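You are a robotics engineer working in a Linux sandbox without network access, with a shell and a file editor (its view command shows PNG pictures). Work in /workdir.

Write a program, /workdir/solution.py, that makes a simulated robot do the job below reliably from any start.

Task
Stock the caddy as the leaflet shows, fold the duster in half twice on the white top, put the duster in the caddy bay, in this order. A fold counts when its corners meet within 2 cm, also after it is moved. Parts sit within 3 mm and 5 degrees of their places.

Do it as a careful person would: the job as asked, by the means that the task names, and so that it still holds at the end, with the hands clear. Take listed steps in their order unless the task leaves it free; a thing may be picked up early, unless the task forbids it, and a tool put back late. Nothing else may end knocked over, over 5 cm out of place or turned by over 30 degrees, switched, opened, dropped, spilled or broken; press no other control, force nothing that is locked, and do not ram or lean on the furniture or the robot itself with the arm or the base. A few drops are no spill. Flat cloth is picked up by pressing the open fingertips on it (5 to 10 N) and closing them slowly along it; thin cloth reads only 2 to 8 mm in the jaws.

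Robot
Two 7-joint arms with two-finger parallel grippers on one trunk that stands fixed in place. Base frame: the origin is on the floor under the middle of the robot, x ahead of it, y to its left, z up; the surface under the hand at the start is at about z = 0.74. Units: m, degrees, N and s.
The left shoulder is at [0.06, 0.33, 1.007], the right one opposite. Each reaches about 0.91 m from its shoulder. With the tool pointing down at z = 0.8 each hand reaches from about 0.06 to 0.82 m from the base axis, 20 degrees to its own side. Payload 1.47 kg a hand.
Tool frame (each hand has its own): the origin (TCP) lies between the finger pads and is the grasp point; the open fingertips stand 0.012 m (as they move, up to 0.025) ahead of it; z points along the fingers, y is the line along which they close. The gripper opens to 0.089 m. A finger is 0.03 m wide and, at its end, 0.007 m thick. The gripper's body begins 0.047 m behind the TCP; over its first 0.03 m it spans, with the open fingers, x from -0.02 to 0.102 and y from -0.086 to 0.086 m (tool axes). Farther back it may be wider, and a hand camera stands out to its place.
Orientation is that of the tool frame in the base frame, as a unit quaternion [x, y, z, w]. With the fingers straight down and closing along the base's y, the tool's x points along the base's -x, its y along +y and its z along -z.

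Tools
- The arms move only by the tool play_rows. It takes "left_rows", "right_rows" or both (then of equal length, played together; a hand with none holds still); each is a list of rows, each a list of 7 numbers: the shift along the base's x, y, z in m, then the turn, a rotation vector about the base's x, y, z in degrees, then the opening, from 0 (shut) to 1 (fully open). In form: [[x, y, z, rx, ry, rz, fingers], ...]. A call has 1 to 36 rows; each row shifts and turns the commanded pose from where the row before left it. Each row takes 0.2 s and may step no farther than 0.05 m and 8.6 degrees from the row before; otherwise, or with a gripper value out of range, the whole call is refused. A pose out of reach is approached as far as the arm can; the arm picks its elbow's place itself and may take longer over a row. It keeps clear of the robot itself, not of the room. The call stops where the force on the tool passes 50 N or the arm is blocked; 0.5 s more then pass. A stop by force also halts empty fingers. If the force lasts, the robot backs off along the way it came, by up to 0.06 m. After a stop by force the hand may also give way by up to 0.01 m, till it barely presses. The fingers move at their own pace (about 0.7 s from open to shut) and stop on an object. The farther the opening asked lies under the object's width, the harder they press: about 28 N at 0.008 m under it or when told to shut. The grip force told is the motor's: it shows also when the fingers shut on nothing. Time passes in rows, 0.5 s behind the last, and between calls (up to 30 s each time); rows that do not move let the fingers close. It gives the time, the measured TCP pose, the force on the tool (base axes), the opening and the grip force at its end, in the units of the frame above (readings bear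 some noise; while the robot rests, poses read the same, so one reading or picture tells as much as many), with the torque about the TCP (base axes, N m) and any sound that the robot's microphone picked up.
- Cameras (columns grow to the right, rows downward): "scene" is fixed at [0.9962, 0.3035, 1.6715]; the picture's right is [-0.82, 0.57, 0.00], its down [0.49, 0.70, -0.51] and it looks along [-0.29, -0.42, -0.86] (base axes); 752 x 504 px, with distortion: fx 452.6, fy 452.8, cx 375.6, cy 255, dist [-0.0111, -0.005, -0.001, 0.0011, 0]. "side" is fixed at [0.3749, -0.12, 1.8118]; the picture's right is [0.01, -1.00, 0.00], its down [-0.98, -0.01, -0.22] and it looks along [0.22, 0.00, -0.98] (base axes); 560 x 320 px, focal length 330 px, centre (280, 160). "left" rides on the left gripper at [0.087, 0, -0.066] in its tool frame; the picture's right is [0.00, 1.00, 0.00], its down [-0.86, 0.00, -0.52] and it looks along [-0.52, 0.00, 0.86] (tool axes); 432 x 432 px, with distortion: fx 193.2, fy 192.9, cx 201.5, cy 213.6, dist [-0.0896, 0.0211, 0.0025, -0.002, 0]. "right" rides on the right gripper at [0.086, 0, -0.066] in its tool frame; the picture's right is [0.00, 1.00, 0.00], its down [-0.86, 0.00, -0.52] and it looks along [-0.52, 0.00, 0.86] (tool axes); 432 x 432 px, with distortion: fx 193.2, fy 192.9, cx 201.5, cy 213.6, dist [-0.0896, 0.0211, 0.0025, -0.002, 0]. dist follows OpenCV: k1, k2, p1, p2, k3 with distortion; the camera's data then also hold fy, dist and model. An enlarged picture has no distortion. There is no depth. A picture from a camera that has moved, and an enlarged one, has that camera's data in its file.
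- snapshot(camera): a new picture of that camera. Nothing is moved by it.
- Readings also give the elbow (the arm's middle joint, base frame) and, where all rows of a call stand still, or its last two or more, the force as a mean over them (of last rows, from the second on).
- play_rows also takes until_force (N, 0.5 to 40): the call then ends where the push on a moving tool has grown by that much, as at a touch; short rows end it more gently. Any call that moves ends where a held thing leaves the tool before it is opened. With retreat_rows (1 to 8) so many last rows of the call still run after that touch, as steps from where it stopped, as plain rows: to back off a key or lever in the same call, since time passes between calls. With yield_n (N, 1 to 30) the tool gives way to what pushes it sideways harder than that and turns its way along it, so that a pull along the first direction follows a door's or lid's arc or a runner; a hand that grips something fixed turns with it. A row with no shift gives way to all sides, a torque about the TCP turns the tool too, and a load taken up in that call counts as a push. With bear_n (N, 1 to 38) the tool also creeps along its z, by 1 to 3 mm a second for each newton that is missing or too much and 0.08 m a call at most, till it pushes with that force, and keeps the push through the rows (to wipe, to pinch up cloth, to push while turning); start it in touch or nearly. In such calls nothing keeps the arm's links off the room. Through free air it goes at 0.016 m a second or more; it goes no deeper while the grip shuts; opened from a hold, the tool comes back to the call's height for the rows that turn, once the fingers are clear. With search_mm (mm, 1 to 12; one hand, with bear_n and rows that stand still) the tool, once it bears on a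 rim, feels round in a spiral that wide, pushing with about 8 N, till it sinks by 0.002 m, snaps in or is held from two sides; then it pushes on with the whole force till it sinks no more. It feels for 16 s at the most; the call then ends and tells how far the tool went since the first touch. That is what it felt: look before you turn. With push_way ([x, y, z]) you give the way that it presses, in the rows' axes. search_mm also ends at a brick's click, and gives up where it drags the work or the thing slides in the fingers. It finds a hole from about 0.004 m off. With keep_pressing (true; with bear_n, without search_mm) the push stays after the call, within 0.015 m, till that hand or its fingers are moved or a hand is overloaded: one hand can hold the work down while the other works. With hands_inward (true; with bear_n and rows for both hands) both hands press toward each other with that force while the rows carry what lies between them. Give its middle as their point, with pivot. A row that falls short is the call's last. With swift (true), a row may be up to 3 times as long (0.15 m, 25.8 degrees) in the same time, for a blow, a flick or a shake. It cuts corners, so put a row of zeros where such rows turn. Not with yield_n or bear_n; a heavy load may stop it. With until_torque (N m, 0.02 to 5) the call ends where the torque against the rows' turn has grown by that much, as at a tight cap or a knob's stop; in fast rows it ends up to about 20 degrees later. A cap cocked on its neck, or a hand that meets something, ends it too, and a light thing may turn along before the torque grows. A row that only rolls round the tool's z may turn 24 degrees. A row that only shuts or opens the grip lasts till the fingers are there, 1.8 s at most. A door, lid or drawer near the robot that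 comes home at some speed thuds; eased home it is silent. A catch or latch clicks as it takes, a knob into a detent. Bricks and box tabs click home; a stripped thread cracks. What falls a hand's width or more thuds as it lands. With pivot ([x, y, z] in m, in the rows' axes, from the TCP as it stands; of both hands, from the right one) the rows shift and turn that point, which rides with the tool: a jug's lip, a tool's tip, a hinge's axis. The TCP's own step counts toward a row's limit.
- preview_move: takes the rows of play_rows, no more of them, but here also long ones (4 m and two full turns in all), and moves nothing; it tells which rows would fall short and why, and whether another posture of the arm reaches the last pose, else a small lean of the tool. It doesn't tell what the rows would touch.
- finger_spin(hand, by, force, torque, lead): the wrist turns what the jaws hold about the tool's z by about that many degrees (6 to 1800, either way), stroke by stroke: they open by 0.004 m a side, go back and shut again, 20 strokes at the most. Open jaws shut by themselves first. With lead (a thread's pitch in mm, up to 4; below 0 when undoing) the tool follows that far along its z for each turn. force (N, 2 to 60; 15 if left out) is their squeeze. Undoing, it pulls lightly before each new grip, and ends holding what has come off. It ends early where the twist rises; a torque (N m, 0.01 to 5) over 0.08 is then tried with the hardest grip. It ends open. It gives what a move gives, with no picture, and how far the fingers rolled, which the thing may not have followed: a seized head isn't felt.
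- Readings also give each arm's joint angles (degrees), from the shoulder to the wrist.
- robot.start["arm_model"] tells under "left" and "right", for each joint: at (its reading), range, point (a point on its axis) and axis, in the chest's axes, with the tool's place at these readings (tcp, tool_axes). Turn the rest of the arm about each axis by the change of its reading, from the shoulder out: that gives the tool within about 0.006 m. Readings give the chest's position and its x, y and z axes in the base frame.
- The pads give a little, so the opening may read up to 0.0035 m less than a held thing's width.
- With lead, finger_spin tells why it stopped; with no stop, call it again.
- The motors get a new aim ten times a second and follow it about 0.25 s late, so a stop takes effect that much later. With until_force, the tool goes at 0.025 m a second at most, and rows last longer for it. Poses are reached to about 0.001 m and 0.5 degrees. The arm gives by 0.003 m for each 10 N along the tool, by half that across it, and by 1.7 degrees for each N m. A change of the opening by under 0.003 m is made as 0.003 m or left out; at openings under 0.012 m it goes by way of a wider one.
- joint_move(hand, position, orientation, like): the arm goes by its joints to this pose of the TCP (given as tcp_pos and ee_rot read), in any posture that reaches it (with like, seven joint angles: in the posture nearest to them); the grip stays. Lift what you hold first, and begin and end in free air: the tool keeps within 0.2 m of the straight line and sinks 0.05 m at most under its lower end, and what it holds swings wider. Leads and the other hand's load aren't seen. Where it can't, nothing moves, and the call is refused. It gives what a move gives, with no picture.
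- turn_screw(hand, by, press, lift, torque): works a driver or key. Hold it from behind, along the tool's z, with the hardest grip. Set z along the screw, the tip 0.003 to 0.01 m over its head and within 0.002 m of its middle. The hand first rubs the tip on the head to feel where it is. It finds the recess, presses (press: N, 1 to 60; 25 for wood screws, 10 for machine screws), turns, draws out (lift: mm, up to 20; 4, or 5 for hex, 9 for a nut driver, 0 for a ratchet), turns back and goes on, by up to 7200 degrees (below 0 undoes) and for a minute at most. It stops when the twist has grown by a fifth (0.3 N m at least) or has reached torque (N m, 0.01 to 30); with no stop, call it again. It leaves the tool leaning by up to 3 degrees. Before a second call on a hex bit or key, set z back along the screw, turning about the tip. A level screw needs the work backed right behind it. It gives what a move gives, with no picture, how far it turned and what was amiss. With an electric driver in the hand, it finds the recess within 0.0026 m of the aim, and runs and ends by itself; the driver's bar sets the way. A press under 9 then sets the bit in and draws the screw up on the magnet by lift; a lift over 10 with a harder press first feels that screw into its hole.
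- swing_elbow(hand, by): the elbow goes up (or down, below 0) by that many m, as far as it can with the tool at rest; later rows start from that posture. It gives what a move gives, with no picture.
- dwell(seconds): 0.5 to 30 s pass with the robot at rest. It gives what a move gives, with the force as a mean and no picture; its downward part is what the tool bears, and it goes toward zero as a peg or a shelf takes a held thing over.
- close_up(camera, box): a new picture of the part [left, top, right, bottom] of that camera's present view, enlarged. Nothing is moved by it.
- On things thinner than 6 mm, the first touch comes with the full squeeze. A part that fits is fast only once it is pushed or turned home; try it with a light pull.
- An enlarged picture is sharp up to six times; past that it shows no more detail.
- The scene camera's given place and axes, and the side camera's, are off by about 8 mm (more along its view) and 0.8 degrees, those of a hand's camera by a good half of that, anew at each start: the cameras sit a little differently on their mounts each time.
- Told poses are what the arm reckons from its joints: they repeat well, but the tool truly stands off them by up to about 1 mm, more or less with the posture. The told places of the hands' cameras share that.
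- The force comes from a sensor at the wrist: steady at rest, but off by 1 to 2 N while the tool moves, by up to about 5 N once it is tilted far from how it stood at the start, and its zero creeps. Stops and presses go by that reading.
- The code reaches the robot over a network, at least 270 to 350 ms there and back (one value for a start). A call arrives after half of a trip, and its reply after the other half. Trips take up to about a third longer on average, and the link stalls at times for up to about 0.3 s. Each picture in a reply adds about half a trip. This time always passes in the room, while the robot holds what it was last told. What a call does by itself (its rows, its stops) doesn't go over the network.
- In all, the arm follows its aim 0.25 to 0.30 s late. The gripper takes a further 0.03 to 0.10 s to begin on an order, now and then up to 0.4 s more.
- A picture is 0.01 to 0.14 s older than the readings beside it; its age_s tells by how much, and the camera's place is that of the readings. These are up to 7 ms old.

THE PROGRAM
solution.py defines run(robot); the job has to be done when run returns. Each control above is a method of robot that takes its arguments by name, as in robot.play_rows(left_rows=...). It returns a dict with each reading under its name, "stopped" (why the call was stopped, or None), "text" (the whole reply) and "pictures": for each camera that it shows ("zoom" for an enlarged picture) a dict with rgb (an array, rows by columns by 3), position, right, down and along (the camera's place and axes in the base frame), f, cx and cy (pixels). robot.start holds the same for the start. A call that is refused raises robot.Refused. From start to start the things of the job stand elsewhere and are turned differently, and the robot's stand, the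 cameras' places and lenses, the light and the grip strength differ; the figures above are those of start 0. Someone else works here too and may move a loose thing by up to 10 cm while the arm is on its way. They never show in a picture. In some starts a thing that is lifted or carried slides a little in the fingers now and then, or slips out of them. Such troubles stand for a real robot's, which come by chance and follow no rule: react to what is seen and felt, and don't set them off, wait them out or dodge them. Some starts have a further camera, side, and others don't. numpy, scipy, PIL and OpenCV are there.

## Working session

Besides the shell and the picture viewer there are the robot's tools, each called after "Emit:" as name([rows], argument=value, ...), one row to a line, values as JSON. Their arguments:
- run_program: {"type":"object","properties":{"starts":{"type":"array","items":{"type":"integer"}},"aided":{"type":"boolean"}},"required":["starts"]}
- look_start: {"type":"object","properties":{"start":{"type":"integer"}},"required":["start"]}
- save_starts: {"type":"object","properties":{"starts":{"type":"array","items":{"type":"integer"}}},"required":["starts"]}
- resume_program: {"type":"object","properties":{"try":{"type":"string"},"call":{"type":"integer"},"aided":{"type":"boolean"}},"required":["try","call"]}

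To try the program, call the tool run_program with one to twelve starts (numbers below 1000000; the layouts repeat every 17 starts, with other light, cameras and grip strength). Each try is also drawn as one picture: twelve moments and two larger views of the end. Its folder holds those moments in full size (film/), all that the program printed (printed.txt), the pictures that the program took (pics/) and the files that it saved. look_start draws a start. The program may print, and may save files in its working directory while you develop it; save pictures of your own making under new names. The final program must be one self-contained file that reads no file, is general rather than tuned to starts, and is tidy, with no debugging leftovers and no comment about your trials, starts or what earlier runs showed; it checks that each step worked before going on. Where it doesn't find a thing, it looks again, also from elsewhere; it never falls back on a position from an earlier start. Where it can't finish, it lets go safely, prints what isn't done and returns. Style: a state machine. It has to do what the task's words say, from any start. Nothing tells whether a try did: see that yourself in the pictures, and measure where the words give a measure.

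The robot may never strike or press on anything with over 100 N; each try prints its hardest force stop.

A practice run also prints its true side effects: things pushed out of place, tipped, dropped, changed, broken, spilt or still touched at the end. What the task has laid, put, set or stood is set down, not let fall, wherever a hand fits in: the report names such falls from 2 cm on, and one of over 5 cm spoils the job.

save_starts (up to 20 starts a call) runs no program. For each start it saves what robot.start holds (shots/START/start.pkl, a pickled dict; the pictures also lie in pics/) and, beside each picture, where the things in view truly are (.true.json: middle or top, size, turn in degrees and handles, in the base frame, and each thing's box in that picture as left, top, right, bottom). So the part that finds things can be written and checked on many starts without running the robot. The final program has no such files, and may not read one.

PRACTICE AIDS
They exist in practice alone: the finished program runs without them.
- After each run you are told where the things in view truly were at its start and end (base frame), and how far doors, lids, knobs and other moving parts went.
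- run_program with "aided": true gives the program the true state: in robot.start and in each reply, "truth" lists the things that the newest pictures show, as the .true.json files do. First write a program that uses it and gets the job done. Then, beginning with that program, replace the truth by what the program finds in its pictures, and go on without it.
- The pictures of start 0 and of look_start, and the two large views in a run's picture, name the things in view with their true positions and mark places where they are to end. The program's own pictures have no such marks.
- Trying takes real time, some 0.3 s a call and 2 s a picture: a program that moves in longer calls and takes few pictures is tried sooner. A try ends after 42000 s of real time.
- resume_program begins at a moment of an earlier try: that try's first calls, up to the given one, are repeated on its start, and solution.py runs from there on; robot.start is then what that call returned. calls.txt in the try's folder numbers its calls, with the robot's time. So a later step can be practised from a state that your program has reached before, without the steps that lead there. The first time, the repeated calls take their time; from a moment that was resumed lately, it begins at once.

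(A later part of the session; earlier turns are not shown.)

```bash
cd /workdir/dev; sed -n 122,192p fold.py; cat rig.py
```

```text
        spread = corner_spread(self.rig.look(side, around(corner - 0.015 * heading(yaw), 0.06)), corner, first, second)
        note("CORNER", corner[:2].round(4).tolist(), round(yaw, 1), steepest, (spread * 1e3).round(1))
        self.bench.park(side)
        return spread

    def touch_pose(self, place, yaw, lean, gap):
        """The pose in which the open fingertips stand on the top around a place."""
        axes = tool_axes(yaw, lean)
        corner = -0.014 * np.clip(lean / 11.5, -1, 1)
        return at_height(place, self.bench.top) - axes @ [corner, 0, tip_length(gap)], axes

    def reach(self, side, place, yaw, leans=(0, 8, -8, 16, -16, 25, -25, 35, -35)):
        """A pinch at this place as (place, yaw, lean), as upright as the arm allows. None if it cannot be made."""
        if place is None or self.bench.inland(place) < 0.012 or abs(yaw - self.rig.azimuth(side, place)) > 172:
            return None
        if self.bench.caddy.distance(place) < 0.045 and not self.bench.caddy.in_bay(place, 0.05):
            return None
        for lean in leans:
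            tcp, axes = self.touch_pose(place, yaw, lean, 0.05)
            if min(self.rig.slack(side, tcp + up * UP, axes) for up in (0, 0.09)) > 0.004:
                return place, yaw, lean
        return None

    def hover(self, side, spot, gap):
        tcp, axes = self.touch_pose(*spot, gap)
        self.bench.travel(tcp + 0.08 * UP, axes, gap, side)

    def approach(self, outline, spots, gap, agreement):
        """Brings the open fingers over their spots and makes sure that the duster still lies there as it was seen."""
        if not self.holds(self.other):
            self.bench.park(self.other)
        if self.main in spots:
            self.hover(self.main, spots[self.main], gap)
        else:
            self.bench.park(self.main)
        if self.other in spots:
            self.hover(self.other, spots[self.other], gap)
        for side, spot in spots.items():
            found = outline.agreement(self.rig.look(side), spot[0])
            note("pinch", side, spot[0][:2], spot[1], spot[2], found)
            if found < agreement:
                raise Trouble("the duster was no longer where it had been seen")

    def press_and_close(self, spots, gap, flat=True):
        """Presses the open fingertips on the cloth, closes them along it and lifts them a little."""
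        rig = self.rig
        poses = {side: self.touch_pose(*spot, gap) for side, spot in spots.items()}
        way = {side: [(tcp + 0.008 * UP, axes)] for side, (tcp, axes) in poses.items()}
        if rig.move(**way, speed=0.1, **({} if flat else dict(until_force=7))):
            for side in spots:
                rig.go(side, *way[side], until_force=7)
        rig.move(**{side: [(None,)] for side in spots}, least=3, bear_n=8, push_way=DOWN)
        with contextlib.suppress(Slip):
            rig.move(**{side: [(None, None, 0.0)] for side in spots}, least=5, settle=2, bear_n=8, push_way=DOWN)
            rig.move(**{side: [(rig.pos(side) + 0.008 * UP,)] for side in spots}, settle=4)
        note("gaps", [rig.gap(side) for side in spots])

    def pinch(self, outline, spots, gap, flat=True):
        """Takes hold of the duster at these spots; a hand that misses tries again, wider."""
        rig = self.rig
        self.approach(outline, spots, gap, 0.85 if flat else 0.6)
        for wider in (0.0, 0.008, 0.016):
            if wider:
                rig.move(**{side: [(rig.pos(side) + 0.012 * UP, None, gap + wider)] for side in spots}, least=3)
                places = {side: outline.foothold(place, heading(yaw + 90), gap + wider, 0.006) for side, (place, yaw, _) in spots.items()}
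                spots = {side: spot if places[side] is None else (places[side], *spot[1:]) for side, spot in spots.items()}
            self.press_and_close(spots, gap + wider, flat)
            spots = {side: spot for side, spot in spots.items() if rig.gap(side) < ONE_LAYER}
            if not spots:
                self.disturbed = True
                return


# ---------------------------------------------------------------- the robot

SHORT = "fell short"


class Trouble(Exception):
    """A step did not work out."""


class Slip(Trouble):
    """What the fingers held has left them."""


class Blocked(Trouble):
    """An arm has met something in the room."""


class Rig:
    """The two arms and their cameras, moved by poses instead of rows."""

    def __init__(self, robot):
        self.robot = robot
        self.state = dict(robot.start)
        self.asked = {s: FULL_GAP for s in SIDES}
        self.lens = {s: dict(robot.start["pictures"][s]) for s in SIDES}
        self.white = {s: None for s in SIDES}
        self.mount = {s: np.zeros(6) for s in SIDES}
        self.model = robot.start["arm_model"]
        self.chest = np.array(robot.start["chest position"]), np.array(robot.start["chest axes"]).T
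        self.shoulder = {s: self.chest[0] + self.chest[1] @ self.model[s]["point"][0] for s in SIDES}
        self.camera_at = {s: self.camera_place(s) for s in SIDES}
        self.bias = {s: tool_pose(self.lens[s], self.camera_at[s])[0] - self.state[s + "_tcp_pos"] for s in SIDES}

    def camera_place(self, side):
        """Where a camera sits on its tool. A small mismatch is the pose reading's own offset, a large one the camera's."""
        tcp, axes = tool_pose(self.lens[side])
        off = (tcp - self.state[side + "_tcp_pos"]) @ axes @ CAMERA_AXES
        return CAMERA_AT + CAMERA_AXES @ np.where(np.abs(off) > 0.002, off, 0.0)

    def call(self, name, **arguments):
        reply = getattr(self.robot, name)(**arguments)
        self.state.update(reply)
        if "blocked" in (reply["stopped"] or "") and ("leant" in reply["text"] or name == "joint_move"):
            raise Blocked("an arm was blocked")
        return reply

    def pos(self, side):
        return self.bias[side] + self.state[side + "_tcp_pos"]

    def axes(self, side):
        return Rotation.from_quat(self.state[side + "_ee_rot"]).as_matrix()

    def force(self, side):
        return np.array(self.state[side + "_force"], float)

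    def gap(self, side):
        return self.state[side + "_finger_gap"]

    def azimuth(self, side, point):
        return bearing_of(np.asarray(point)[:2] - self.shoulder[side][:2])

    def slack(self, side, tcp, axes):
        """By how much the arm is longer than this pose needs."""
        wrist = tcp - 0.247 * axes[:, 2] - self.shoulder[side]
        along = wrist @ axes[:, 2]
        return 0.646 - math.hypot(np.linalg.norm(wrist - along * axes[:, 2]) - 0.076, along)

    def move(self, speed=0.22, spin=40.0, least=1, settle=0, left=None, right=None, **options):
        """Plays straight legs through (position, axes, gap) waypoints; None keeps a value. Gives why it stopped."""
        legs, goals = {}, {}
        for side, way in (("left", left), ("right", right)):
            if way is not None:
                poses = [(self.pos(side), self.axes(side), self.asked[side])]
                for point in way:
                    point = tuple(point) + (None,) * (3 - len(point))
                    poses.append(tuple(old if new is None else new for old, new in zip(poses[-1], point)))
                goals[side] = poses[-1]
                legs[side] = [(np.asarray(b[0], float) - a[0], turn_between(a[1], b[1]), a[2], b[2])
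                              for a, b in zip(poses, poses[1:])]
        counts = [max(least, *(math.ceil(max(np.linalg.norm(shift) / speed, np.linalg.norm(twist) / spin) / 0.2)
                               for shift, twist, _, _ in both)) for both in zip(*legs.values())]
        holding = any(self.gap(s) - self.asked[s] > 0.0018 and goals[s][2] <= self.asked[s] + 1e-6 for s in goals)
        rows = {}
        for side, way in legs.items():
            rows[side] = [[*map(float, shift / n), *map(float, twist / n),
                           float(np.clip((a + (b - a) * (i + 1) / n) / FULL_GAP, 0, 1))]
                          for (shift, twist, a, b), n in zip(way, counts) for i in range(n)]
            rows[side] += [[0.0] * 6 + rows[side][-1][6:]] * settle
        for i in range(0, sum(counts) + settle, 36):
            reply = self.call("play_rows", **{s + "_rows": r[i:i + 36] for s, r in rows.items()}, **options)
            for side in rows:
                self.asked[side] = rows[side][i:i + 36][-1][6] * FULL_GAP
            if "left the tool" in (reply["stopped"] or ""):
                if holding:
                    raise Slip("something slipped out of the fingers")
                return self.move(speed, spin, least, settle, **{s: [goal] for s, goal in goals.items()}, **options)
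            if reply["stopped"]:
                return reply["stopped"]
        for side, (tcp, axes, _) in goals.items():
            off = np.linalg.norm(self.pos(side) - tcp), np.linalg.norm(turn_between(self.axes(side), axes))
            if "bear_n" not in options and (off[0] > 0.005 or off[1] > 2.5):
                return SHORT
        return None

    def go(self, side, *way, **options):
        return self.move(**{side: way}, **options)

    def grip(self, side, gap, rows=1):
        return self.go(side, (None, None, gap), least=rows, settle=1)

    def pose_at(self, side, joints):
        """The tool's pose at these joint angles."""
        model = self.model[side]
        tcp, axes = np.array(model["tcp"]), np.array(model["tool_axes"]).T
        for point, axis, angle, told in list(zip(model["point"], model["axis"], joints, model["at"]))[::-1]:
            twist = turn(np.multiply(axis, angle - told))
            tcp, axes = point + twist @ (tcp - point), twist @ axes
        return self.chest[0] + self.chest[1] @ tcp, self.chest[1] @ axes

    def swing(self, side, tcp, axes, like=None):
        """Goes to a pose in free air by the joints; unless told how, it ends with the elbow up.

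        An elbow that leans back and outward is first drawn in, so that it sweeps no room beside the robot."""
        joints = self.state[side + "_joint angles"]
        legs = [(tcp, axes, like or [35 - OUTWARD[side] * self.azimuth(side, tcp), 15, -40, 115, 25, 45, -15])]
        if joints[1] < -10 and joints[0] > 50:
            upright = [joints[0] / 2, 0, joints[2] / 2, 100, 0, 75, joints[6]]
            legs.insert(0, (*self.pose_at(side, upright), upright))
        for position, turned, posture in legs:
            try:
                self.call("joint_move", hand=side, position=[float(v) for v in position], like=posture,
                          orientation=Rotation.from_matrix(turned).as_quat().tolist())
            except self.robot.Refused:
                self.go(side, (position, turned))

    def flipped(self, side):
        """Whether the wrist or the shoulder has gone over backward, which shortens the arm's reach."""
        joints = self.state[side + "_joint angles"]
        return joints[5] < 0 or abs(joints[4]) > 140 or (joints[1] < 0 and abs(joints[2]) > 110)

    def travel(self, side, tcp, axes, gap, safe):
        """A straight move through free air; an awkward posture is first mended at the height `safe`."""
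        if not self.flipped(side):
            stopped = self.go(side, (tcp, axes, gap))
            if stopped and (stopped != SHORT or "other arm" in self.state["text"]):
                raise Trouble("the hand's way was not free")
            if not stopped and not self.flipped(side):
                return
        here = self.pos(side)
        self.go(side, (at_height(here, max(here[2], safe)),))
        self.swing(side, at_height(tcp, max(tcp[2], safe)), axes)
        if self.go(side, (tcp, axes, gap)):
            raise Trouble("a pose was not reached")

    def look(self, side, at=None):
        """A picture by a hand's camera, enlarged to just hold the points `at`."""
        if at is None:
            picture = self.call("snapshot", camera=side)["pictures"][side]
        else:
            R = self.axes(side)
            right, down, along = (R @ CAMERA_AXES).T
            lens = dict(self.lens[side], position=self.pos(side) + R @ self.camera_at[side], right=right, down=down, along=along)
            size = np.array(lens["rgb"].shape[1::-1])
            px = np.clip(View(lens, 0.0, np.ones(3), self.mount[side]).project(np.reshape(at, (-1, 3))), 0, size)
            half = np.clip(np.ptp(px, axis=0).max() / 2 + 4, size.min() / 12, size.min() * 0.4)
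            middle = np.clip((px.min(0) + px.max(0)) / 2, half, size - half)
            box = [int(v) for v in (*(middle - half), *(middle + half))]
            picture = self.call("close_up", camera=side, box=box)["pictures"]["zoom"]
        view = View(picture, self.gap(side), self.white[side], self.mount[side])
        self.white[side] = view.white
        tcp, axes = tool_pose(picture, self.camera_at[side])
        self.state[side + "_tcp_pos"] = tcp - self.bias[side]
        self.state[side + "_ee_rot"] = Rotation.from_matrix(axes).as_quat()
        return view


def eye_pose(eye, yaw, lean=LEAN):
    """The tool pose that puts the camera at `eye`."""
    axes = tool_axes(yaw, lean)
    return np.asarray(eye, float) - axes @ CAMERA_AT, axes


def aim_pose(target, distance, yaw, lean=LEAN):
    """The tool pose that shows `target` a little above the picture's middle, clear of the fingers."""
    camera = tool_axes(yaw, lean) @ CAMERA_AXES
    return eye_pose(target - distance * unit(camera[:, 2] - 0.25 * camera[:, 1]), yaw, lean)


def around(point, radius):
    return np.asarray(point, float) + radius * spokes(8)


@functools.lru_cache(None)
def hand_points(gap):
    """Points on the fingers, their links, the gripper's body and the camera, in the tool's axes."""
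    tip = tip_length(gap)
    profile = [(0, 0), (0.007, 0), (0.007, 0.012), (0.013, 0.013), (0.013, 0.026), (0.015, 0.04), (0.03, 0.055),
               (0.046, 0.07), (0, 0.02)]
    points = [(x, s * (gap / 2 + out), tip - back) for out, back in profile for s in (1, -1)
              for x in np.linspace(-0.015, 0.015, 5)]
    body = [(-0.024, -0.041, 0.05), (0.03, -0.041, 0.05), (0.102, -0.047, 0.025), (-0.06, -0.085, 0.04), (-0.06, -0.12, 0.04)]
    return np.array(points + [(x, y, z) for x, z, half in body for y in np.linspace(-half, half, 7)])
```

```bash
cd /workdir/dev; ./ll 079_start67 "#" 230 | sed -n '/OPEN_OUT/,$p' | tail -75
```

```text
 # edge 179.786 .314 [[-.153,.156][-.151,.144][-.159,.139][-.164,.135]]
 # BY DRAW
 # tips [([.778,-.162],1.19),([.54,.16],.86),([.774,.144],.85),([.52,-.132],.6)]
 # pinch left [ .762 -.134] -30 35 1.0
 # gaps [.002]
 # tail [ .634 -.064] .403 TRUE [108,126,166,253,267,378] [[158,-39,19][49,85,33][132,338,14][152,86,1]]
 # tips [([.634,-.064],.34),([.684,-.028],.62),([.546,.092],.21),([.582,-.002],.09),([.578,.04],-.24)]
 # pinch right [ .656 -.028] -75 0 1.0
 # gaps [.004]
 # stretched .402
 # STATE FOLD_ONCE 2018.4
 # outline .53 True [.713 .147] TRUE [77,234,286,293,310,394] [[288,-52,17][53,150,1][272,342,26][114,105,5]]
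 # edge 45.046 .320 [[-.157,.16][-.097,.162][-.021,.164][.031,.165]]
 # tips [([.554,.15],.67),([.776,.364],.37),([.794,-.046],.71)]
 # BY PAIR
 # pinch left [.578 .134] 45 0 1.0
 # pinch right [ .788 -.02 ] 0 25 .980
 # gaps [.002,.002]
 # stretched .277
 # STATE FOLD_ONCE 2079.0
 # outline .77 True [.671 .113] TRUE [165,238,294,332,347,391] [[214,-29,6][278,258,3][41,271,1][53,-61,8]]
 # edge 2.094 .332 [[-.166,.166][-.167,.163][-.163,.16][-.158,.157]]
 # crisp [-.004 -.008]
 # edge 173.172 .315 [[-.157,.16][-.144,.185][-.136,.196][-.133,.201]]
 # BY EDGE
 # pinch left [.581 .255 ] 92.094 0 1.0
 # pinch right [ .592 -.044] -87.905 0 1.0
 # gaps [.002,.002]
 # stretched .297
 # STATE FOLD_ONCE 2132.6
 # outline .78 True [.659 .009] TRUE [198,199,318,332,379,383] [[31,-155,1][30,177,1][227,169,3][229,-149,12]]
 # edge -.555 .326 [[-.163,.165][-.162,.167][-.163,.166][-.161,.168]]
 # crisp [-.005 -.004]
 # pinch left [.694 .160] 89.444 0 1.0
 # pinch right [ .691 -.142 ] -90.555 0 1.0
 # gaps [.002,.002]
 # hanging TRUE [16,25,323,324,332,333] [[-57,-111,-52][-32,212,-55][-10,219,-50][-41,-111,-50]]
 # STATE FOLD_TWICE 2181.0
 # outline .48 True [.582 .05 ] TRUE [2,5,329,330,334,335] [[9,-115,10][6,215,2][8,220,1][10,-114,8]]
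 # box [.582 .049] -.430 [.164 .332] [.172 .336] .005
 # smooth [.022]
 # CORNER [.501,.216] 134.6 38 [2.5 6. ]
 # CORNER [.499,-.115] -135.4 38 [8.5 7.5]
 # VERDICT FOLD_TWICE True
 # pinch left [.652 .049] -.430 0 1.0
 # pinch right [.511 .050] -.430 30.0 1.0
 # gaps [.004]
 # towed TRUE [3,5,288,290,293,295] [[29,-95,10][29,195,2][31,200,1][30,-93,8]]
 # gaps [.004,.004]
 # took TRUE [4,6,254,257,260,263] [[18,-76,8][19,178,2][21,184,1][21,-79,8]]
 # hanging TRUE [8,12,13,14,21,21] [[-13,-117,-36][-32,-124,-39][-28,-122,-50][-22,-118,-46]]
 # STATE CHECK_FOLD 2275.0
 # outline .25 True [ .594 -.048] TRUE [4,5,5,9,11,13] [[37,-137,1][29,-139,4][24,-139,2][26,-136,1]]
 # box [ .594 -.047] 6.643 [.169 .164] [.173 .170] .004
 # smooth [.029]
 # CORNER [.520,-.139] -128.4 42 [1.1 7.5]
 # VERDICT CHECK_FOLD True
 # F2 ACCEPT
 # STATE STOW 2290.4
 # outline .25 True [ .594 -.048] TRUE [4,5,5,9,11,13] [[37,-137,1][29,-139,4][24,-139,2][26,-136,1]]
 # box [ .594 -.047] 6.763 [.169 .164] [.173 .170] .004
 # smooth [.031]
 # STATE STOW 2304.5
 # outline .24 True [ .551 -.021] TRUE [8,9,10,11,13,13] [[-15,-103,-9][-24,-104,-6][-27,-103,-13][-20,-98,-17]]
 # box [ .552 -.021] 1.328 [.162 .164] [.166 .168] .003
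 # smooth [.029]
 # gaps [.005,.004]
 # over bay TRUE [2,6,7,11,14,16] [[203,-448,202][192,-445,210][191,-444,210][195,-441,206]]
 # STATE CHECK_BAY 2373.1
 # outline .25 True [ .657 -.372] TRUE [2,4,5,7,7,8] [[76,-449,7][81,-449,13][75,-449,9][77,-445,9]]
 # box [ .657 -.373] -1.746 [.164 .169] [.170 .172] .004
 # smooth [.025]
 # CORNER [.572,-.455] -136.7 34 [2.7 9.5]
 # VERDICT CHECK_BAY True
 # SUCCESS
```

```bash
cd /workdir/dev; cat > an.py <<'E'
import sys,re,glob
def nums(s): return [float(x) for x in re.findall(r'-?\d*\.?\d+(?:e-?\d+)?|inf',s)]
def blocks(run):
    cur=None
    for l in open(run+'/log.txt'):
        if not l.startswith('  #'):
            m=re.match(r'(\d+) ',l)
            if m: call=int(m[1])
            continue
        l=l[4:].strip()
        if l.startswith('STATE'):
            if cur: yield cur
            cur=dict(state=l.split()[1],t=float(l.split()[2]),lines=[],call=locals().get('call',0))
        elif cur: cur['lines'].append((call,l))
    if cur: yield cur
def fmt(b):
    out=[]
    for call,l in b['lines']:
        k=l.split()[0]
        if k=='outline' and 'TRUE' in l:
            D=[int(x) for x in nums(l.split('TRUE')[1])[:6]]
            out.append('@%d T%s'%(call,D[:2] if b['state']=='FOLD_TWICE' else D[-1]))
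        elif k=='outline': out.append('@%d a%s'%(call,l.split()[1]))
        elif k=='box':
            n=nums(l); out.append('box %d,%d/%d,%d l%d'%tuple(round(1e3*x) for x in n[3:8]))
        elif k=='smooth': out.append('s%.0f'%(1e3*(nums(l)or[0])[0]))
        elif k=='CORNER': n=nums(l); out.append('C(%.1f,%.1f)'%tuple(n[-2:]))
        elif k=='VERDICT': out.append(l.split()[-1][0])
        elif k=='gaps': out.append('g'+','.join('%.1f'%(1e3*x) for x in nums(l)))
        elif k in('F2','SUCCESS'): out.append(l)
        elif k=='BY': out.append(l); break
        elif k=='TROUBLE': out.append(l[8:50])
        elif k in ('hanging','over','took') and 'TRUE' in l:
            D=[int(x) for x in nums(l.split('TRUE')[1])[:6]]; out.append('%s%s'%(k[0],D[-1] if k!='took' else D[:2]))
    return ' '.join(out)
if __name__=='__main__':
    for run in sorted(glob.glob('/workdir/runs/%s*'%sys.argv[1])):
        for b in blocks(run):
            if b['state'] in sys.argv[2:]:
                print(run.split('start')[1],b['state'][-5:] if len(sys.argv)>3 else '',fmt(b))
E
python3 an.py 079 FOLD_TWICE
```

```text
66  @272 T[4, 6] box 166,333/171,337 l6 s27 C(2.9,2.5) C(4.3,6.5) T g3.9 g3.9,4.7 t[2, 6] h14
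66  @502 T[2, 19] box 166,334/172,342 l4 s28 C(3.6,3.5) C(5.3,3.0) T g2.0 g2.0,44.5 t[5, 19] the fingers did not get hold of both layer
66  @530 T[6, 19] box 164,318/175,327 l17 BY EDGE
67  @369 T[5, 6] box 166,333/173,338 l6 s21 C(2.2,7.5) C(1.1,2.5) T g5.3 g5.3,4.5 t[2, 9] h13
67  @583 T[3, 13] box 165,333/173,336 l6 s22 C(5.0,12.0) C(0.7,2.0) T g4.0 g4.0,4.5 t[4, 13] h17
67  @893 T[2, 5] box 165,332/172,337 l6 s22 C(2.5,6.0) C(8.5,7.5) T g4.0 g4.0,4.5 t[4, 6] h21
68  @376 T[3, 8] box 165,335/173,338 l5 s30 C(3.2,3.0) C(2.1,2.0) T g4.4 g4.4,4.4 t[5, 6] h14
68  @570 T[7, 13] box 164,336/173,342 l8 s34 C(3.2,2.0) C(1.4,12.5) T g4.0 g4.0,4.4 t[6, 12] h14
69  @324 T[6, 8] box 162,335/172,340 l8 s28 C(1.8,8.0) C(4.6,4.0) T g2.5 g2.5,43.9 t[4, 8] the fingers did not get hold of both layer
69  @352 T[4, 8] box 166,320/184,332 l18 BY DRAW
69  @449 T[3, 10] box 165,333/173,336 l6 s23 C(4.3,10.5) C(10.0,6.0) F BY EDGE
69  @494 T[11, 23] box 165,334/172,338 l4 s24 C(6.9,6.5) C(7.0,8.5) T g2.9 g2.9,44.3 t[12, 22] the fingers did not get hold of both layer
69  @522 T[11, 24] box 170,324/182,334 l16 BY EDGE
69  @612 T[6, 11] box 166,333/174,336 l5 s22 C(2.5,9.0) C(12.0,7.5) F BY EDGE
69  @718 T[12, 22] box 165,332/173,340 l4 s28 C(2.9,11.0) C(15.8,12.0) F BY EDGE
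70  @327 T[2, 7] box 164,332/172,338 l6 s25 C(2.1,6.5) C(2.1,3.0) T g4.6 g4.6,4.9 t[2, 6] h14
70  @552 T[6, 9] box 166,334/174,337 l6 s31 C(4.7,5.5) C(2.1,9.0) T g4.2 g4.2,5.3 t[7, 8] h13
71  @415 T[6, 7] box 166,333/171,339 l4 s30 C(1.4,7.5) C(1.4,3.0) T g4.0 g4.0,4.7 t[4, 9] h23
71  @577 T[5, 12] box 163,335/170,341 l15 BY EDGE
71  @616 T[5, 6] box 165,333/172,338 l4 s28 C(1.6,6.5) C(4.6,2.5) T g4.3 g4.3,2.5 t[6, 20] the fingers did not get hold of both layer
71  @780 T[5, 9] box 166,335/171,340 l10 s28 C(10.6,7.0) F BY EDGE
72  @267 T[2, 4] box 166,331/172,336 l4 s25 C(2.1,4.5) C(3.2,4.0) T g4.0 g4.0,5.6 t[2, 5] h11
72  @628 T[10, 15] box 164,333/171,338 l6 s30 C(2.5,5.5) C(3.5,14.5) F BY EDGE
72  @724 T[2, 8] box 165,331/173,338 l5 s26 C(6.9,11.0) C(4.3,2.0) T g5.6 g5.6,4.3 t[14, 21] h42
73  @311 T[2, 8] box 167,333/172,338 l6 s23 C(2.1,8.5) C(3.2,2.5) T g4.4 g4.4,4.4 t[2, 8] h22
73  @450 T[5, 8] box 166,334/173,337 l4 s22 C(2.5,8.5) C(1.6,1.5) T g4.0 g4.0,6.0 t[3, 7] h16
73  @642 T[11, 20] box 164,338/169,346 l11 s25 C(2.5,2.5) C(5.0,16.5) F BY EDGE
73  @813 T[10, 17] box 165,335/172,340 l6 s25 C(1.1,7.5) C(4.5,4.0) T the duster was no longer where it had been
73  @831 T[10, 17] box 165,335/172,343 l6 s26 C(1.1,7.5) C(4.5,4.0) T the duster was no longer where it had been
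73  @849 T[10, 17] box 166,335/170,342 l7 s25 C(1.1,7.5) C(4.5,4.5) T the duster was no longer where it had been
74  @310 T[7, 18] box 165,335/173,338 l6 s35 C(2.9,2.5) C(1.6,19.5) F BY EDGE
74  @468 T[5, 14] box 166,334/173,343 l6 s41 C(4.6,7.5) C(4.0,3.0) T g4.3 g4.3,4.3 t[14, 17] h25
74  @686 T[5, 7] box 166,337/174,342 l3 s27 C(4.6,3.0) C(4.3,9.0) T g3.9 g3.9,4.3 t[3, 5] h13
75  @307 T[4, 13] box 166,334/172,337 l8 s21 C(2.7,12.0) C(3.2,4.5) T g4.1 g4.1,4.9 t[4, 14] h23
75  @597 T[6, 9] box 166,333/170,340 l7 s28 C(2.5,6.5) C(12.7,10.5) F BY EDGE
75  @642 T[10, 22] box 166,335/172,341 l4 s27 C(5.0,6.0) C(6.5,8.0) T g2.3 g2.3,44.1 t[12, 21] the fingers did not get hold of both layer
75  @670 T[10, 23] box 163,306/171,314 l25 BY DRAW
75  @824 T[8, 10] box 165,332/173,337 l6 s27 C(2.5,10.0) C(0.5,7.0) T g2.3 g2.3,43.5 t[8, 10] the fingers did not get hold of both layer
75  @852 T[8, 9] box 168,319/182,330 l25 BY EDGE
75  @891 T[11, 24] box 146,336/154,342 l6 BY EDGE
76  @324 T[5, 15] box 164,333/172,334 l7 s49 C(3.6,4.5) C(4.9,23.0) F BY EDGE
76  @369 T[6, 19] box 165,335/171,342 l4 s65 C(2.1,1.5) C(4.1,3.5) T the duster was no longer where it had been
76  @387 T[6, 19] box 166,335/171,341 l4 s72 BY EDGE
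77  @365 T[5, 5] box 166,334/174,338 l6 s27 C(4.0,7.0) C(2.2,3.0) T g4.2 g4.2,4.6 t[5, 6] h13
77  @668 T[5, 5] box 166,333/173,338 l5 s35 C(1.8,2.0) C(5.1,8.0) T g4.6 g4.6,4.9 t[15, 15] h25
```

```bash
cd /workdir/dev; sleep 1; python3 an.py 079 CHECK_FOLD CHECK_BAY
```

```text
66 _FOLD @302 T12 box 169,166/175,168 l2 s20 C(5.6,5.0) T F2 ACCEPT
66 K_BAY @339 T13 box 166,170/178,173 l4 s17 C(6.2,7.5) T SUCCESS
67 _FOLD @399 T13 box 171,165/176,168 l2 s24 C(1.4,9.0) T F2 ACCEPT
67 K_BAY @436 T12 box 167,169/172,174 l4 s24 C(3.4,17.0) F BY DRAW
67 _FOLD @613 T17 box 169,164/175,169 l3 s35 C(4.6,15.0) F F2 REJECT C(4.9,14.5) F
67 K_BAY @652 T17 box 168,167/176,174 l6 s23 C(6.3,18.0) F BY DRAW
67 _FOLD @923 T13 box 170,164/173,170 l4 s30 C(1.1,7.5) T F2 ACCEPT
67 K_BAY @960 T8 box 165,169/170,173 l4 s25 C(2.7,9.5) T SUCCESS
68 _FOLD @406 T13 box 170,167/175,170 l4 s24 C(4.5,6.0) T F2 ACCEPT
68 K_BAY @442 T8 box 165,170/171,175 l5 s23 C(0.7,8.0) T SUCCESS
68 _FOLD @600 T15 box 170,166/176,169 l4 s26 C(0.5,7.0) T F2 ACCEPT
68 K_BAY @637 T14 box 167,169/177,172 l4 s23 C(7.1,12.5) T SUCCESS
70 _FOLD @357 T10 box 169,165/174,170 l3 s24 C(1.4,1.0) T F2 ACCEPT
70 K_BAY @394 T9 box 170,169/176,175 l4 s25 C(4.3,10.0) T SUCCESS
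70 _FOLD @582 T14 box 169,166/175,170 l3 s24 C(2.5,6.0) T F2 ACCEPT
70 K_BAY @619 T9 box 167,169/178,173 l4 s22 C(6.7,7.5) T SUCCESS
71 _FOLD @445 T11 box 169,165/173,170 l2 s32 C(2.5,11.0) T F2 ACCEPT
71 K_BAY @482 T23 box 164,168/170,173 l5 s37 C(1.4,20.0) F BY DRAW
72 _FOLD @297 T9 box 169,165/172,169 l3 s25 C(1.1,0.5) T F2 ACCEPT
72 K_BAY @334 T7 box 167,170/172,175 l4 s24 C(2.5,8.0) T SUCCESS
72 _FOLD @754 T37 box 171,166/175,171 l10 F2 REJECT BY DRAW
73 _FOLD @341 T12 box 170,165/174,169 l2 s28 C(1.8,7.5) T F2 ACCEPT
73 K_BAY @377 T15 box 172,168/177,172 l5 s27 C(4.3,16.0) F BY DRAW
73 _FOLD @480 T10 box 170,165/175,168 l3 s28 C(3.4,7.5) T F2 ACCEPT
73 K_BAY @517 T16 box 166,168/172,173 l4 s28 C(1.4,15.5) F BY DRAW
74 _FOLD @498 T22 box 172,166/178,170 l5 s29 C(9.1,13.0) F F2 REJECT C(9.2,12.5) F
74 K_BAY @557 T18 box 167,170/180,174 l6 s31 C(11.3,18.5) F BY DRAW
74 _FOLD @716 T14 box 170,166/174,170 l2 s25 C(2.9,5.0) T F2 ACCEPT
74 K_BAY @753 T18 box 168,169/182,173 l5 s29 C(6.5,12.5) T SUCCESS
75 _FOLD @337 T16 box 170,167/174,170 l8 s27 C(0.7,13.5) F F2 REJECT C(0.5,12.5) T
75 K_BAY @377 T14 box 168,170/176,174 l5 s29 C(2.9,12.0) T SUCCESS
77 _FOLD @395 T11 box 169,166/174,170 l3 s52 C(5.7,7.0) T F2 ACCEPT
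77 K_BAY @432 T12 box 164,168/173,173 l5 s29 C(1.8,12.5) T SUCCESS
77 _FOLD @698 T24 box 172,166/176,170 l4 s31 C(8.0,9.5) F F2 REJECT C(8.0,9.5) F
77 K_BAY @745 T155 box 167,165/174,173 l29 BY DRAW
```

```bash
cd /workdir/dev; python3 an.py 079 STOW | cut -c1-150; grep -h -B3 "no longer" /workdir/runs/079_start7[36]/log.txt | cut -c1-120
```

```text
66  @308 T12 box 169,166/174,170 l2 s22
66  @317 T15 box 159,165/162,168 l5 s21 g5.1,4.3 o15
67  @405 T13 box 171,165/175,169 l3 s23
67  @414 T12 box 156,166/164,170 l4 s26 g4.5,4.5 o14
67  @622 T17 box 169,164/174,168 l3 s36
67  @630 T23 box 158,165/164,166 l9 s40 g4.7,4.7 o15
67  @929 T13 box 170,164/174,170 l5 s31
67  @938 T13 box 162,164/166,168 l3 s29 g5.3,4.5 o16
68  @412 T13 box 170,166/176,170 l4 s25
68  @420 T14 box 163,166/166,170 l5 s25 g5.1,4.4 o14
68  @606 T15 box 170,166/174,171 l3 s30
68  @615 T14 box 158,166/164,170 l7 s26 g5.1,4.4 o16
70  @363 T10 box 169,165/174,170 l3 s24
70  @372 T11 box 161,165/168,168 l6 s24 g4.9,4.6 o11
70  @588 T14 box 169,166/174,171 l3 s24
70  @597 T13 box 159,166/164,168 l4 s27 g5.3,5.3 o14
71  @451 T11 box 169,165/173,168 l2 s32
71  @460 T19 box 165,165/168,168 l3 s31 g4.3,4.3 o9
72  @303 T9 box 169,166/173,168 l2 s25
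72  @312 T10 box 159,165/164,168 l5 s26 g4.3,5.2 o12
73  @347 T12 box 170,165/174,169 l2 s27
73  @355 T14 box 159,166/162,170 l4 s27 g4.4,4.4 o11
73  @486 T10 box 170,164/174,169 l3 s29
73  @495 T12 box 158,165/163,169 l4 s28 g4.4,4.4 o10
74  @507 T22 box 172,166/178,171 l4 s24
74  @516 T21 box 165,167/170,171 l8 s29 g49.9,50.3 the fingers did not get hold of all layers
74  @534 T21 box 166,166/171,171 l7 s32 g4.3,5.1 o26
74  @722 T14 box 170,166/174,170 l3 s26
74  @731 T14 box 162,166/168,168 l9 s24 g4.7,4.3 o15
75  @346 T16 box 170,166/174,169 l8 s28
75  @355 T20 box 162,166/168,170 l8 s26 g5.2,5.2 o11
77  @401 T11 box 169,166/174,170 l2 s50
77  @410 T13 box 160,165/166,168 l5 s28 g4.2,4.6 o14
77  @707 T24 box 171,166/176,171 l4 s30
77  @715 T29 box 168,167/174,174 l10 s51
77  @723 T29 box 166,168/171,175 l10 s46 g4.6,4.6 o193
822 play_ t2084.2/5008 |l[0.6542 0.0438 0.8442] F[-0.4 -0.2 -0.6] g44.0/0 J[20, 45, 9, 73, -7, 63, 28]  
823 pic left 
  # pinch left [0.654  0.0435] -0.9583 0 0.8032
  # TROUBLE the duster was no longer where it had been seen
--
840 play_ t2129.4/5038 |l[0.6547 0.0437 0.8439] F[ 0.  -0.1  0.5] g43.6/0 J[20, 46, 9, 72, -8, 64, 28]  
841 pic left 
  # pinch left [0.6542 0.0435] -1.0024 0 0.7896
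  # TROUBLE the duster was no longer where it had been seen
--
858 play_ t2174.8/5067 |l[0.6541 0.0431 0.8439] F[-0.5 -0.2  0.2] g44.4/0 J[20, 46, 9, 71, -8, 64, 28]  
859 pic left 
  # pinch left [0.6539 0.0433] -1.1404 0 0.7967
  # TROUBLE the duster was no longer where it had been seen
--
378 play_ t866.5/1739 |l[0.6574 0.0449 0.8441] F[0.1 0.6 0. ] g43.9/0 J[20, 46, 9, 71, -8, 63, 29]  
379 pic left 
  # pinch left [0.6564 0.044 ] -0.1578 0 0.8344
  # TROUBLE the duster was no longer where it had been seen
```

```bash
cd /workdir/dev; for r in /workdir/runs/079*; do echo -n "${r##*start}: "; grep -E "^  # (BY|STATE (FOLD_TWICE|CHECK_FOLD|CHECK_BAY)|TROUBLE|SUCCESS|stretched)" $r/log.txt | awk '{k=$2; if(k=="BY")printf "%s",substr($3,1,1); else if(k=="stretched")printf "."; else if(k=="STATE")printf "%s",($3=="FOLD_TWICE"?" 1":($3=="CHECK_FOLD"?"2":"B")); else if(k=="TROUBLE")printf "!"; else printf "* "}'; echo; done; grep -h TROUBLE /workdir/runs/079*/log.txt | sort | uniq -c
```

```text
66: D.P.E. 12B* DDDD.P.E. 1! 1E.DDD.D!D.D.E.D.D.
67: !!DD.P.E. 12BDDD.P.E. 12BDDD.DD.E.D.P.E. 12B* 
68: D.DD.!DD.E. 12B* D.D.P.E. 12B* DD.D.D.D.D.D.E.D.
69: D.DDD.E. 1! 1D.P.E. 1E. 1! 1E.D.E. 1E.D.E. 1E.DDD
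70: !DD.P.E. 12B* DD.D.D.E. 12B* D.D.E.DDD.E.D.P.E.
71: D.P.!D.D.D.P.E. 12BDD.E. 1E. 1!DDD.E. 1E.D.DD.
72: !D.E. 12B* DDDD.DD.D.P.D.E. 1E.D.E. 12DDD.E.
73: !DD.P.E. 12BD.E. 12BDD.D.E. 1E.D.P.D.P.E. 1! 1! 1!DDD.
74: D.P.D.E. 1E.D.D.D.E. 12!BDD.D.E. 12B* DDDDDD.
75: D.P.D.E. 12B* DDD.P!D.D.E. 1E. 1! 1DD.D.P.E. 1! 1E. 1E.
76: !D.E.D.E. 1E. 1! 1E.D.D.DD.P.D.D.P!DDD.D.E.
77: !D.P.E.D.P.E. 12B* DDD.DDD.DD.E. 12BDDDD
      1   # TROUBLE a part was no longer where it had been seen
      1   # TROUBLE a pose was not reached
      7   # TROUBLE something slipped out of the fingers
      4   # TROUBLE the duster was no longer where it had been seen
      2   # TROUBLE the fingers did not close on the part
      1   # TROUBLE the fingers did not get hold of all layers
      6   # TROUBLE the fingers did not get hold of both layers
      1   # TROUBLE the hands did not get to where the duster is laid
```

```bash
cd /workdir/dev; cat off.py; cat cam.py; python3 -c "
import cv2,numpy as np
ims=[cv2.imread('/workdir/runs/'+p) for p in ['079_start73/c/823.png','079_start76/c/379.png','079_start73/c/813.png']]
cv2.imwrite('/workdir/v/a.png',np.hstack([cv2.resize(i,(432,432)) for i in ims]))"
```

```text
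import sys,pickle,glob,os,json
for _f in ['base','cam','caddy','parts','cloth']:
    if os.path.exists(f'/workdir/dev/{_f}.py'): exec(open(f'/workdir/dev/{_f}.py').read())
sys.path.insert(0,'/workdir/dev')
from mont import mont
np.set_printoptions(precision=4, suppress=True, linewidth=200)
def load(f,side='right',white=None,mount=np.zeros(6)):
    d=pickle.load(open(f,'rb')); v=View(d['pic'],d['state'][side+'_finger_gap'],white,mount); v.state=d['state']; return v
def grid(im,x0,y0,res,step,sx=1,sy=1):
    im=im.copy()
    for k in range(-200,200):
        u=int(round((k*step-x0)*sx/res)); v=int(round((k*step-y0)*sy/res))
        if 0<=u<im.shape[1]:
            im[:,u]=im[:,u]*0.6+np.array([0,255,255])*0.4; cv2.putText(im,'%g'%round(k*step*1000),(u+2,10),0,0.35,(255,0,0),1)
        if 0<=v<im.shape[0]:
            im[v]=im[v]*0.6+np.array([0,255,255])*0.4; cv2.putText(im,'%g'%round(k*step*1000),(2,v-2),0,0.35,(255,0,0),1)
    return im
def gray(a,lo,hi): return cv2.cvtColor(np.clip((a-lo)/(hi-lo)*255,0,255).astype(np.uint8),cv2.COLOR_GRAY2BGR)
def pic(run,n):
    d=(glob.glob(f'/workdir/runs/{run}')+glob.glob(f'/workdir/runs/{run}*'))[0]
    p=pickle.load(open(f'{d}/c/{n:03d}.pkl','rb')); p['rgb']=cv2.imread(f'{d}/c/{n:03d}.png')[:,:,::-1]
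    m=pickle.load(open(f'{d}/c/m{n:03d}.pkl','rb')) if os.path.exists(f'{d}/c/m{n:03d}.pkl') else dict(gap=0.089,white=None,mount=np.zeros(6))
    v=View(p,m['gap'],m['white'],m['mount']); v.meta=m; return v
def note(*a): pass


# ---------------------------------------------------------------- pictures

CAMERA_AT = np.array([0.0864, 0.0, -0.0662])
CAMERA_AXES = np.array([[0.0, -0.8558, -0.5173], [1.0, 0.0, 0.0], [0.0, -0.5173, 0.8558]])


def camera_pose(picture):
    u, _, vt = np.linalg.svd(np.column_stack([picture["right"], picture["down"], picture["along"]]))
    return np.array(picture["position"], float), u @ vt


def tool_pose(picture, camera_at=CAMERA_AT):
    """The pose of the tool whose camera took this picture."""
    centre, axes = camera_pose(picture)
    return centre - axes @ CAMERA_AXES.T @ camera_at, axes @ CAMERA_AXES.T


class View:
    """A hand camera's picture, with the geometry and the colour measures that go with it."""

    def __init__(self, picture, gap, white=None, mount=np.zeros(6)):
        self.rgb = np.ascontiguousarray(picture["rgb"])
        self.told = camera_pose(picture)
        self.K = np.array([[picture["f"], 0, picture["cx"]], [0, picture.get("fy", picture["f"]), picture["cy"]],
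                           [0, 0, 1.0]])
        self.dist = np.array(picture.get("dist", np.zeros(5)), float)
        self.gap = gap
        self.hidden = np.zeros(self.rgb.shape[:2], np.uint8)
        self.remount(mount)
        smooth = cv2.GaussianBlur(self.rgb.astype(np.float32), (0, 0), 0.8) + 2.0
        self.white = white_of(smooth) if white is None else white
        r, g, b = np.moveaxis(smooth / self.white.astype(np.float32), -1, 0)
        self.light = (r + g + b) / 3
        self.warm = (r - b) / (r + b)
        self.red = (r - g) / (r + g)
        self.yellow = (g - b) / (g + b) - self.red
        self.ground = self.light * np.exp(3 * np.clip(self.warm, 0, 0.2))

    def remount(self, mount):
        """Corrects the told camera by a shift (m) and a turn (degrees) in its own axes."""
        self.centre = self.told[0] + self.told[1] @ mount[:3]
        self.axes = self.told[1] @ turn(mount[3:])

    def project(self, points):
        q = (np.asarray(points, float) - self.centre) @ self.axes
        depth = np.maximum(q[..., 2], 1e-4)
        x, y = q[..., 0] / depth, q[..., 1] / depth
        k1, k2, p1, p2, k3 = self.dist
        r2 = np.minimum(x * x + y * y, 4.0)
        s = 1 + r2 * (k1 + r2 * (k2 + r2 * k3))
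        u = x * s + 2 * p1 * x * y + p2 * (r2 + 2 * x * x)
        v = y * s + p1 * (r2 + 2 * y * y) + 2 * p2 * x * y
        return np.stack([self.K[0, 0] * u + self.K[0, 2], self.K[1, 1] * v + self.K[1, 2]], -1)

    def own_rays(self, pixels):
        px = np.asarray(pixels, float)
        stop = (cv2.TERM_CRITERIA_COUNT, 20, 0)
        xy = cv2.undistortPointsIter(px.reshape(-1, 1, 2), self.K, self.dist, None, None, stop).reshape(px.shape)
        return np.concatenate([xy, np.ones(px.shape[:-1] + (1,))], -1)

    def on_level(self, own_rays, z):
        d = own_rays @ self.axes.T
        return self.centre + d * ((z - self.centre[2]) / d[..., 2])[..., None]

    def hide(self, hulls):
        """From now on, what lies behind these convex things counts as not seen."""
        self.hidden[:] = 0
        for points in hulls:
            cv2.fillConvexPoly(self.hidden, cv2.convexHull(self.project(points).round().astype(np.int32)), 1)

    def clear(self, points, margin=0.002):
        """Which points lie in the picture and are not hidden, as by the camera's own gripper."""
        px = self.project(points)
        rows, columns = self.rgb.shape[:2]
        ok = (px[..., 0] > 1) & (px[..., 0] < columns - 2) & (px[..., 1] > 1) & (px[..., 1] < rows - 2)
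        cells = np.where(ok[..., None], px, 0).round().astype(int)
        ok &= self.hidden[cells[..., 1], cells[..., 0]] == 0
        eye = CAMERA_AT + CAMERA_AXES @ ((self.centre - self.told[0]) @ self.told[1])
        way = ((np.asarray(points) - self.centre) @ self.told[1] @ CAMERA_AXES.T).astype(np.float32)
        way[np.abs(way) < 1e-9] = 1e-9
        half, tip = self.gap / 2, tip_length(self.gap)
        boxes = [((-0.04, -0.058, -0.16), (0.034, 0.058, -0.041))]
        for s in (1, -1):
            boxes += [((-0.015, s * half, tip - 0.045), (0.015, s * (half + 0.007), tip)),
                      ((-0.016, s * half, tip - 0.06), (0.016, s * (half + 0.018), tip - 0.013)),
                      ((-0.017, s * half, tip - 0.1), (0.017, s * (half + 0.05), tip - 0.04))]
        for a, b in boxes:
            near = (np.minimum(a, b) - margin - eye).astype(np.float32) / way
            far = (np.maximum(a, b) + margin - eye).astype(np.float32) / way
            enter, leave = np.minimum(near, far).max(-1), np.maximum(near, far).min(-1)
            ok &= ~((enter < leave) & (enter < 1) & (leave > 0))
        return ok

    def sample(self, image, points):
        px = self.project(points).astype(np.float32)
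        return cv2.remap(image, px[..., 0], px[..., 1], cv2.INTER_LINEAR, borderMode=cv2.BORDER_REPLICATE)

    def edges(self, image, points, normals, reach, width=0.0006):
        """Along each normal, the offset at which the image rises most steeply, and by how much."""
        offsets = np.linspace(-reach, reach, 41)
        lines = points[:, None] + normals[:, None] * offsets[:, None]
        rise = self.sample(image, lines + normals[:, None] * width) - self.sample(image, lines - normals[:, None] * width)
        best = np.clip(rise.argmax(1), 1, 39)
        a, b, c = (rise[np.arange(len(best)), best + k] for k in (-1, 0, 1))
        found = offsets[best] + np.clip(0.5 * (a - c) / np.minimum(a - 2 * b + c, -1e-9), -1, 1) * reach / 20
        seen = (b >= a) & (b >= c) & self.clear(points + normals * (found[:, None] + 2 * width))
        return found, np.where(seen, b, 0.0)


def white_of(rgb):
    """The colour of the white top, which fills much of a picture taken from above."""
    px = rgb[:rgb.shape[0] // 2].reshape(-1, 3)
    px = px[(px.max(1) - px.min(1)) < 0.33 * px.max(1)]
    low, high = np.percentile(px.sum(1), [45, 85])
    return np.median(px[(px.sum(1) >= low) & (px.sum(1) <= high)], axis=0)


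class Plan:
    """A raster over a level rectangle: rows run along x, columns along y."""

    def __init__(self, low, high, step):
        self.low, self.step = np.array(low[:2], float), step
        self.xy = np.stack(np.meshgrid(np.arange(low[0], high[0], step), np.arange(low[1], high[1], step),
                                       indexing="ij"), -1)
        self.shape = self.xy.shape[:2]

    def at(self, z):
        return np.concatenate([self.xy, np.full(self.shape + (1,), z)], -1)

    def place(self, cells):
        return self.low + np.asarray(cells, float) * self.step

    def cell(self, places):
        return (np.asarray(places, float)[..., :2] - self.low) / self.step

    def mean(self, views, z, image_of):
        """The mean of the views' images on a level, and how many views see each cell."""
        level, (total, seen) = self.at(z), np.zeros((2,) + self.shape, np.float32)
        for view in views:
            ok = view.clear(level)
            total += ok * view.sample(image_of(view).astype(np.float32), level)
            seen += ok
        return total / np.maximum(seen, 1), seen

    def read(self, image, places):
        cells = self.cell(places)
        return ndimage.map_coordinates(image.astype(np.float32), np.moveaxis(cells, -1, 0), order=1, mode="nearest")


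def spokes(count):
    angles = (np.arange(count) + 0.5) * 2 * math.pi / count
    return np.column_stack([np.cos(angles), np.sin(angles), np.zeros(count)])
```

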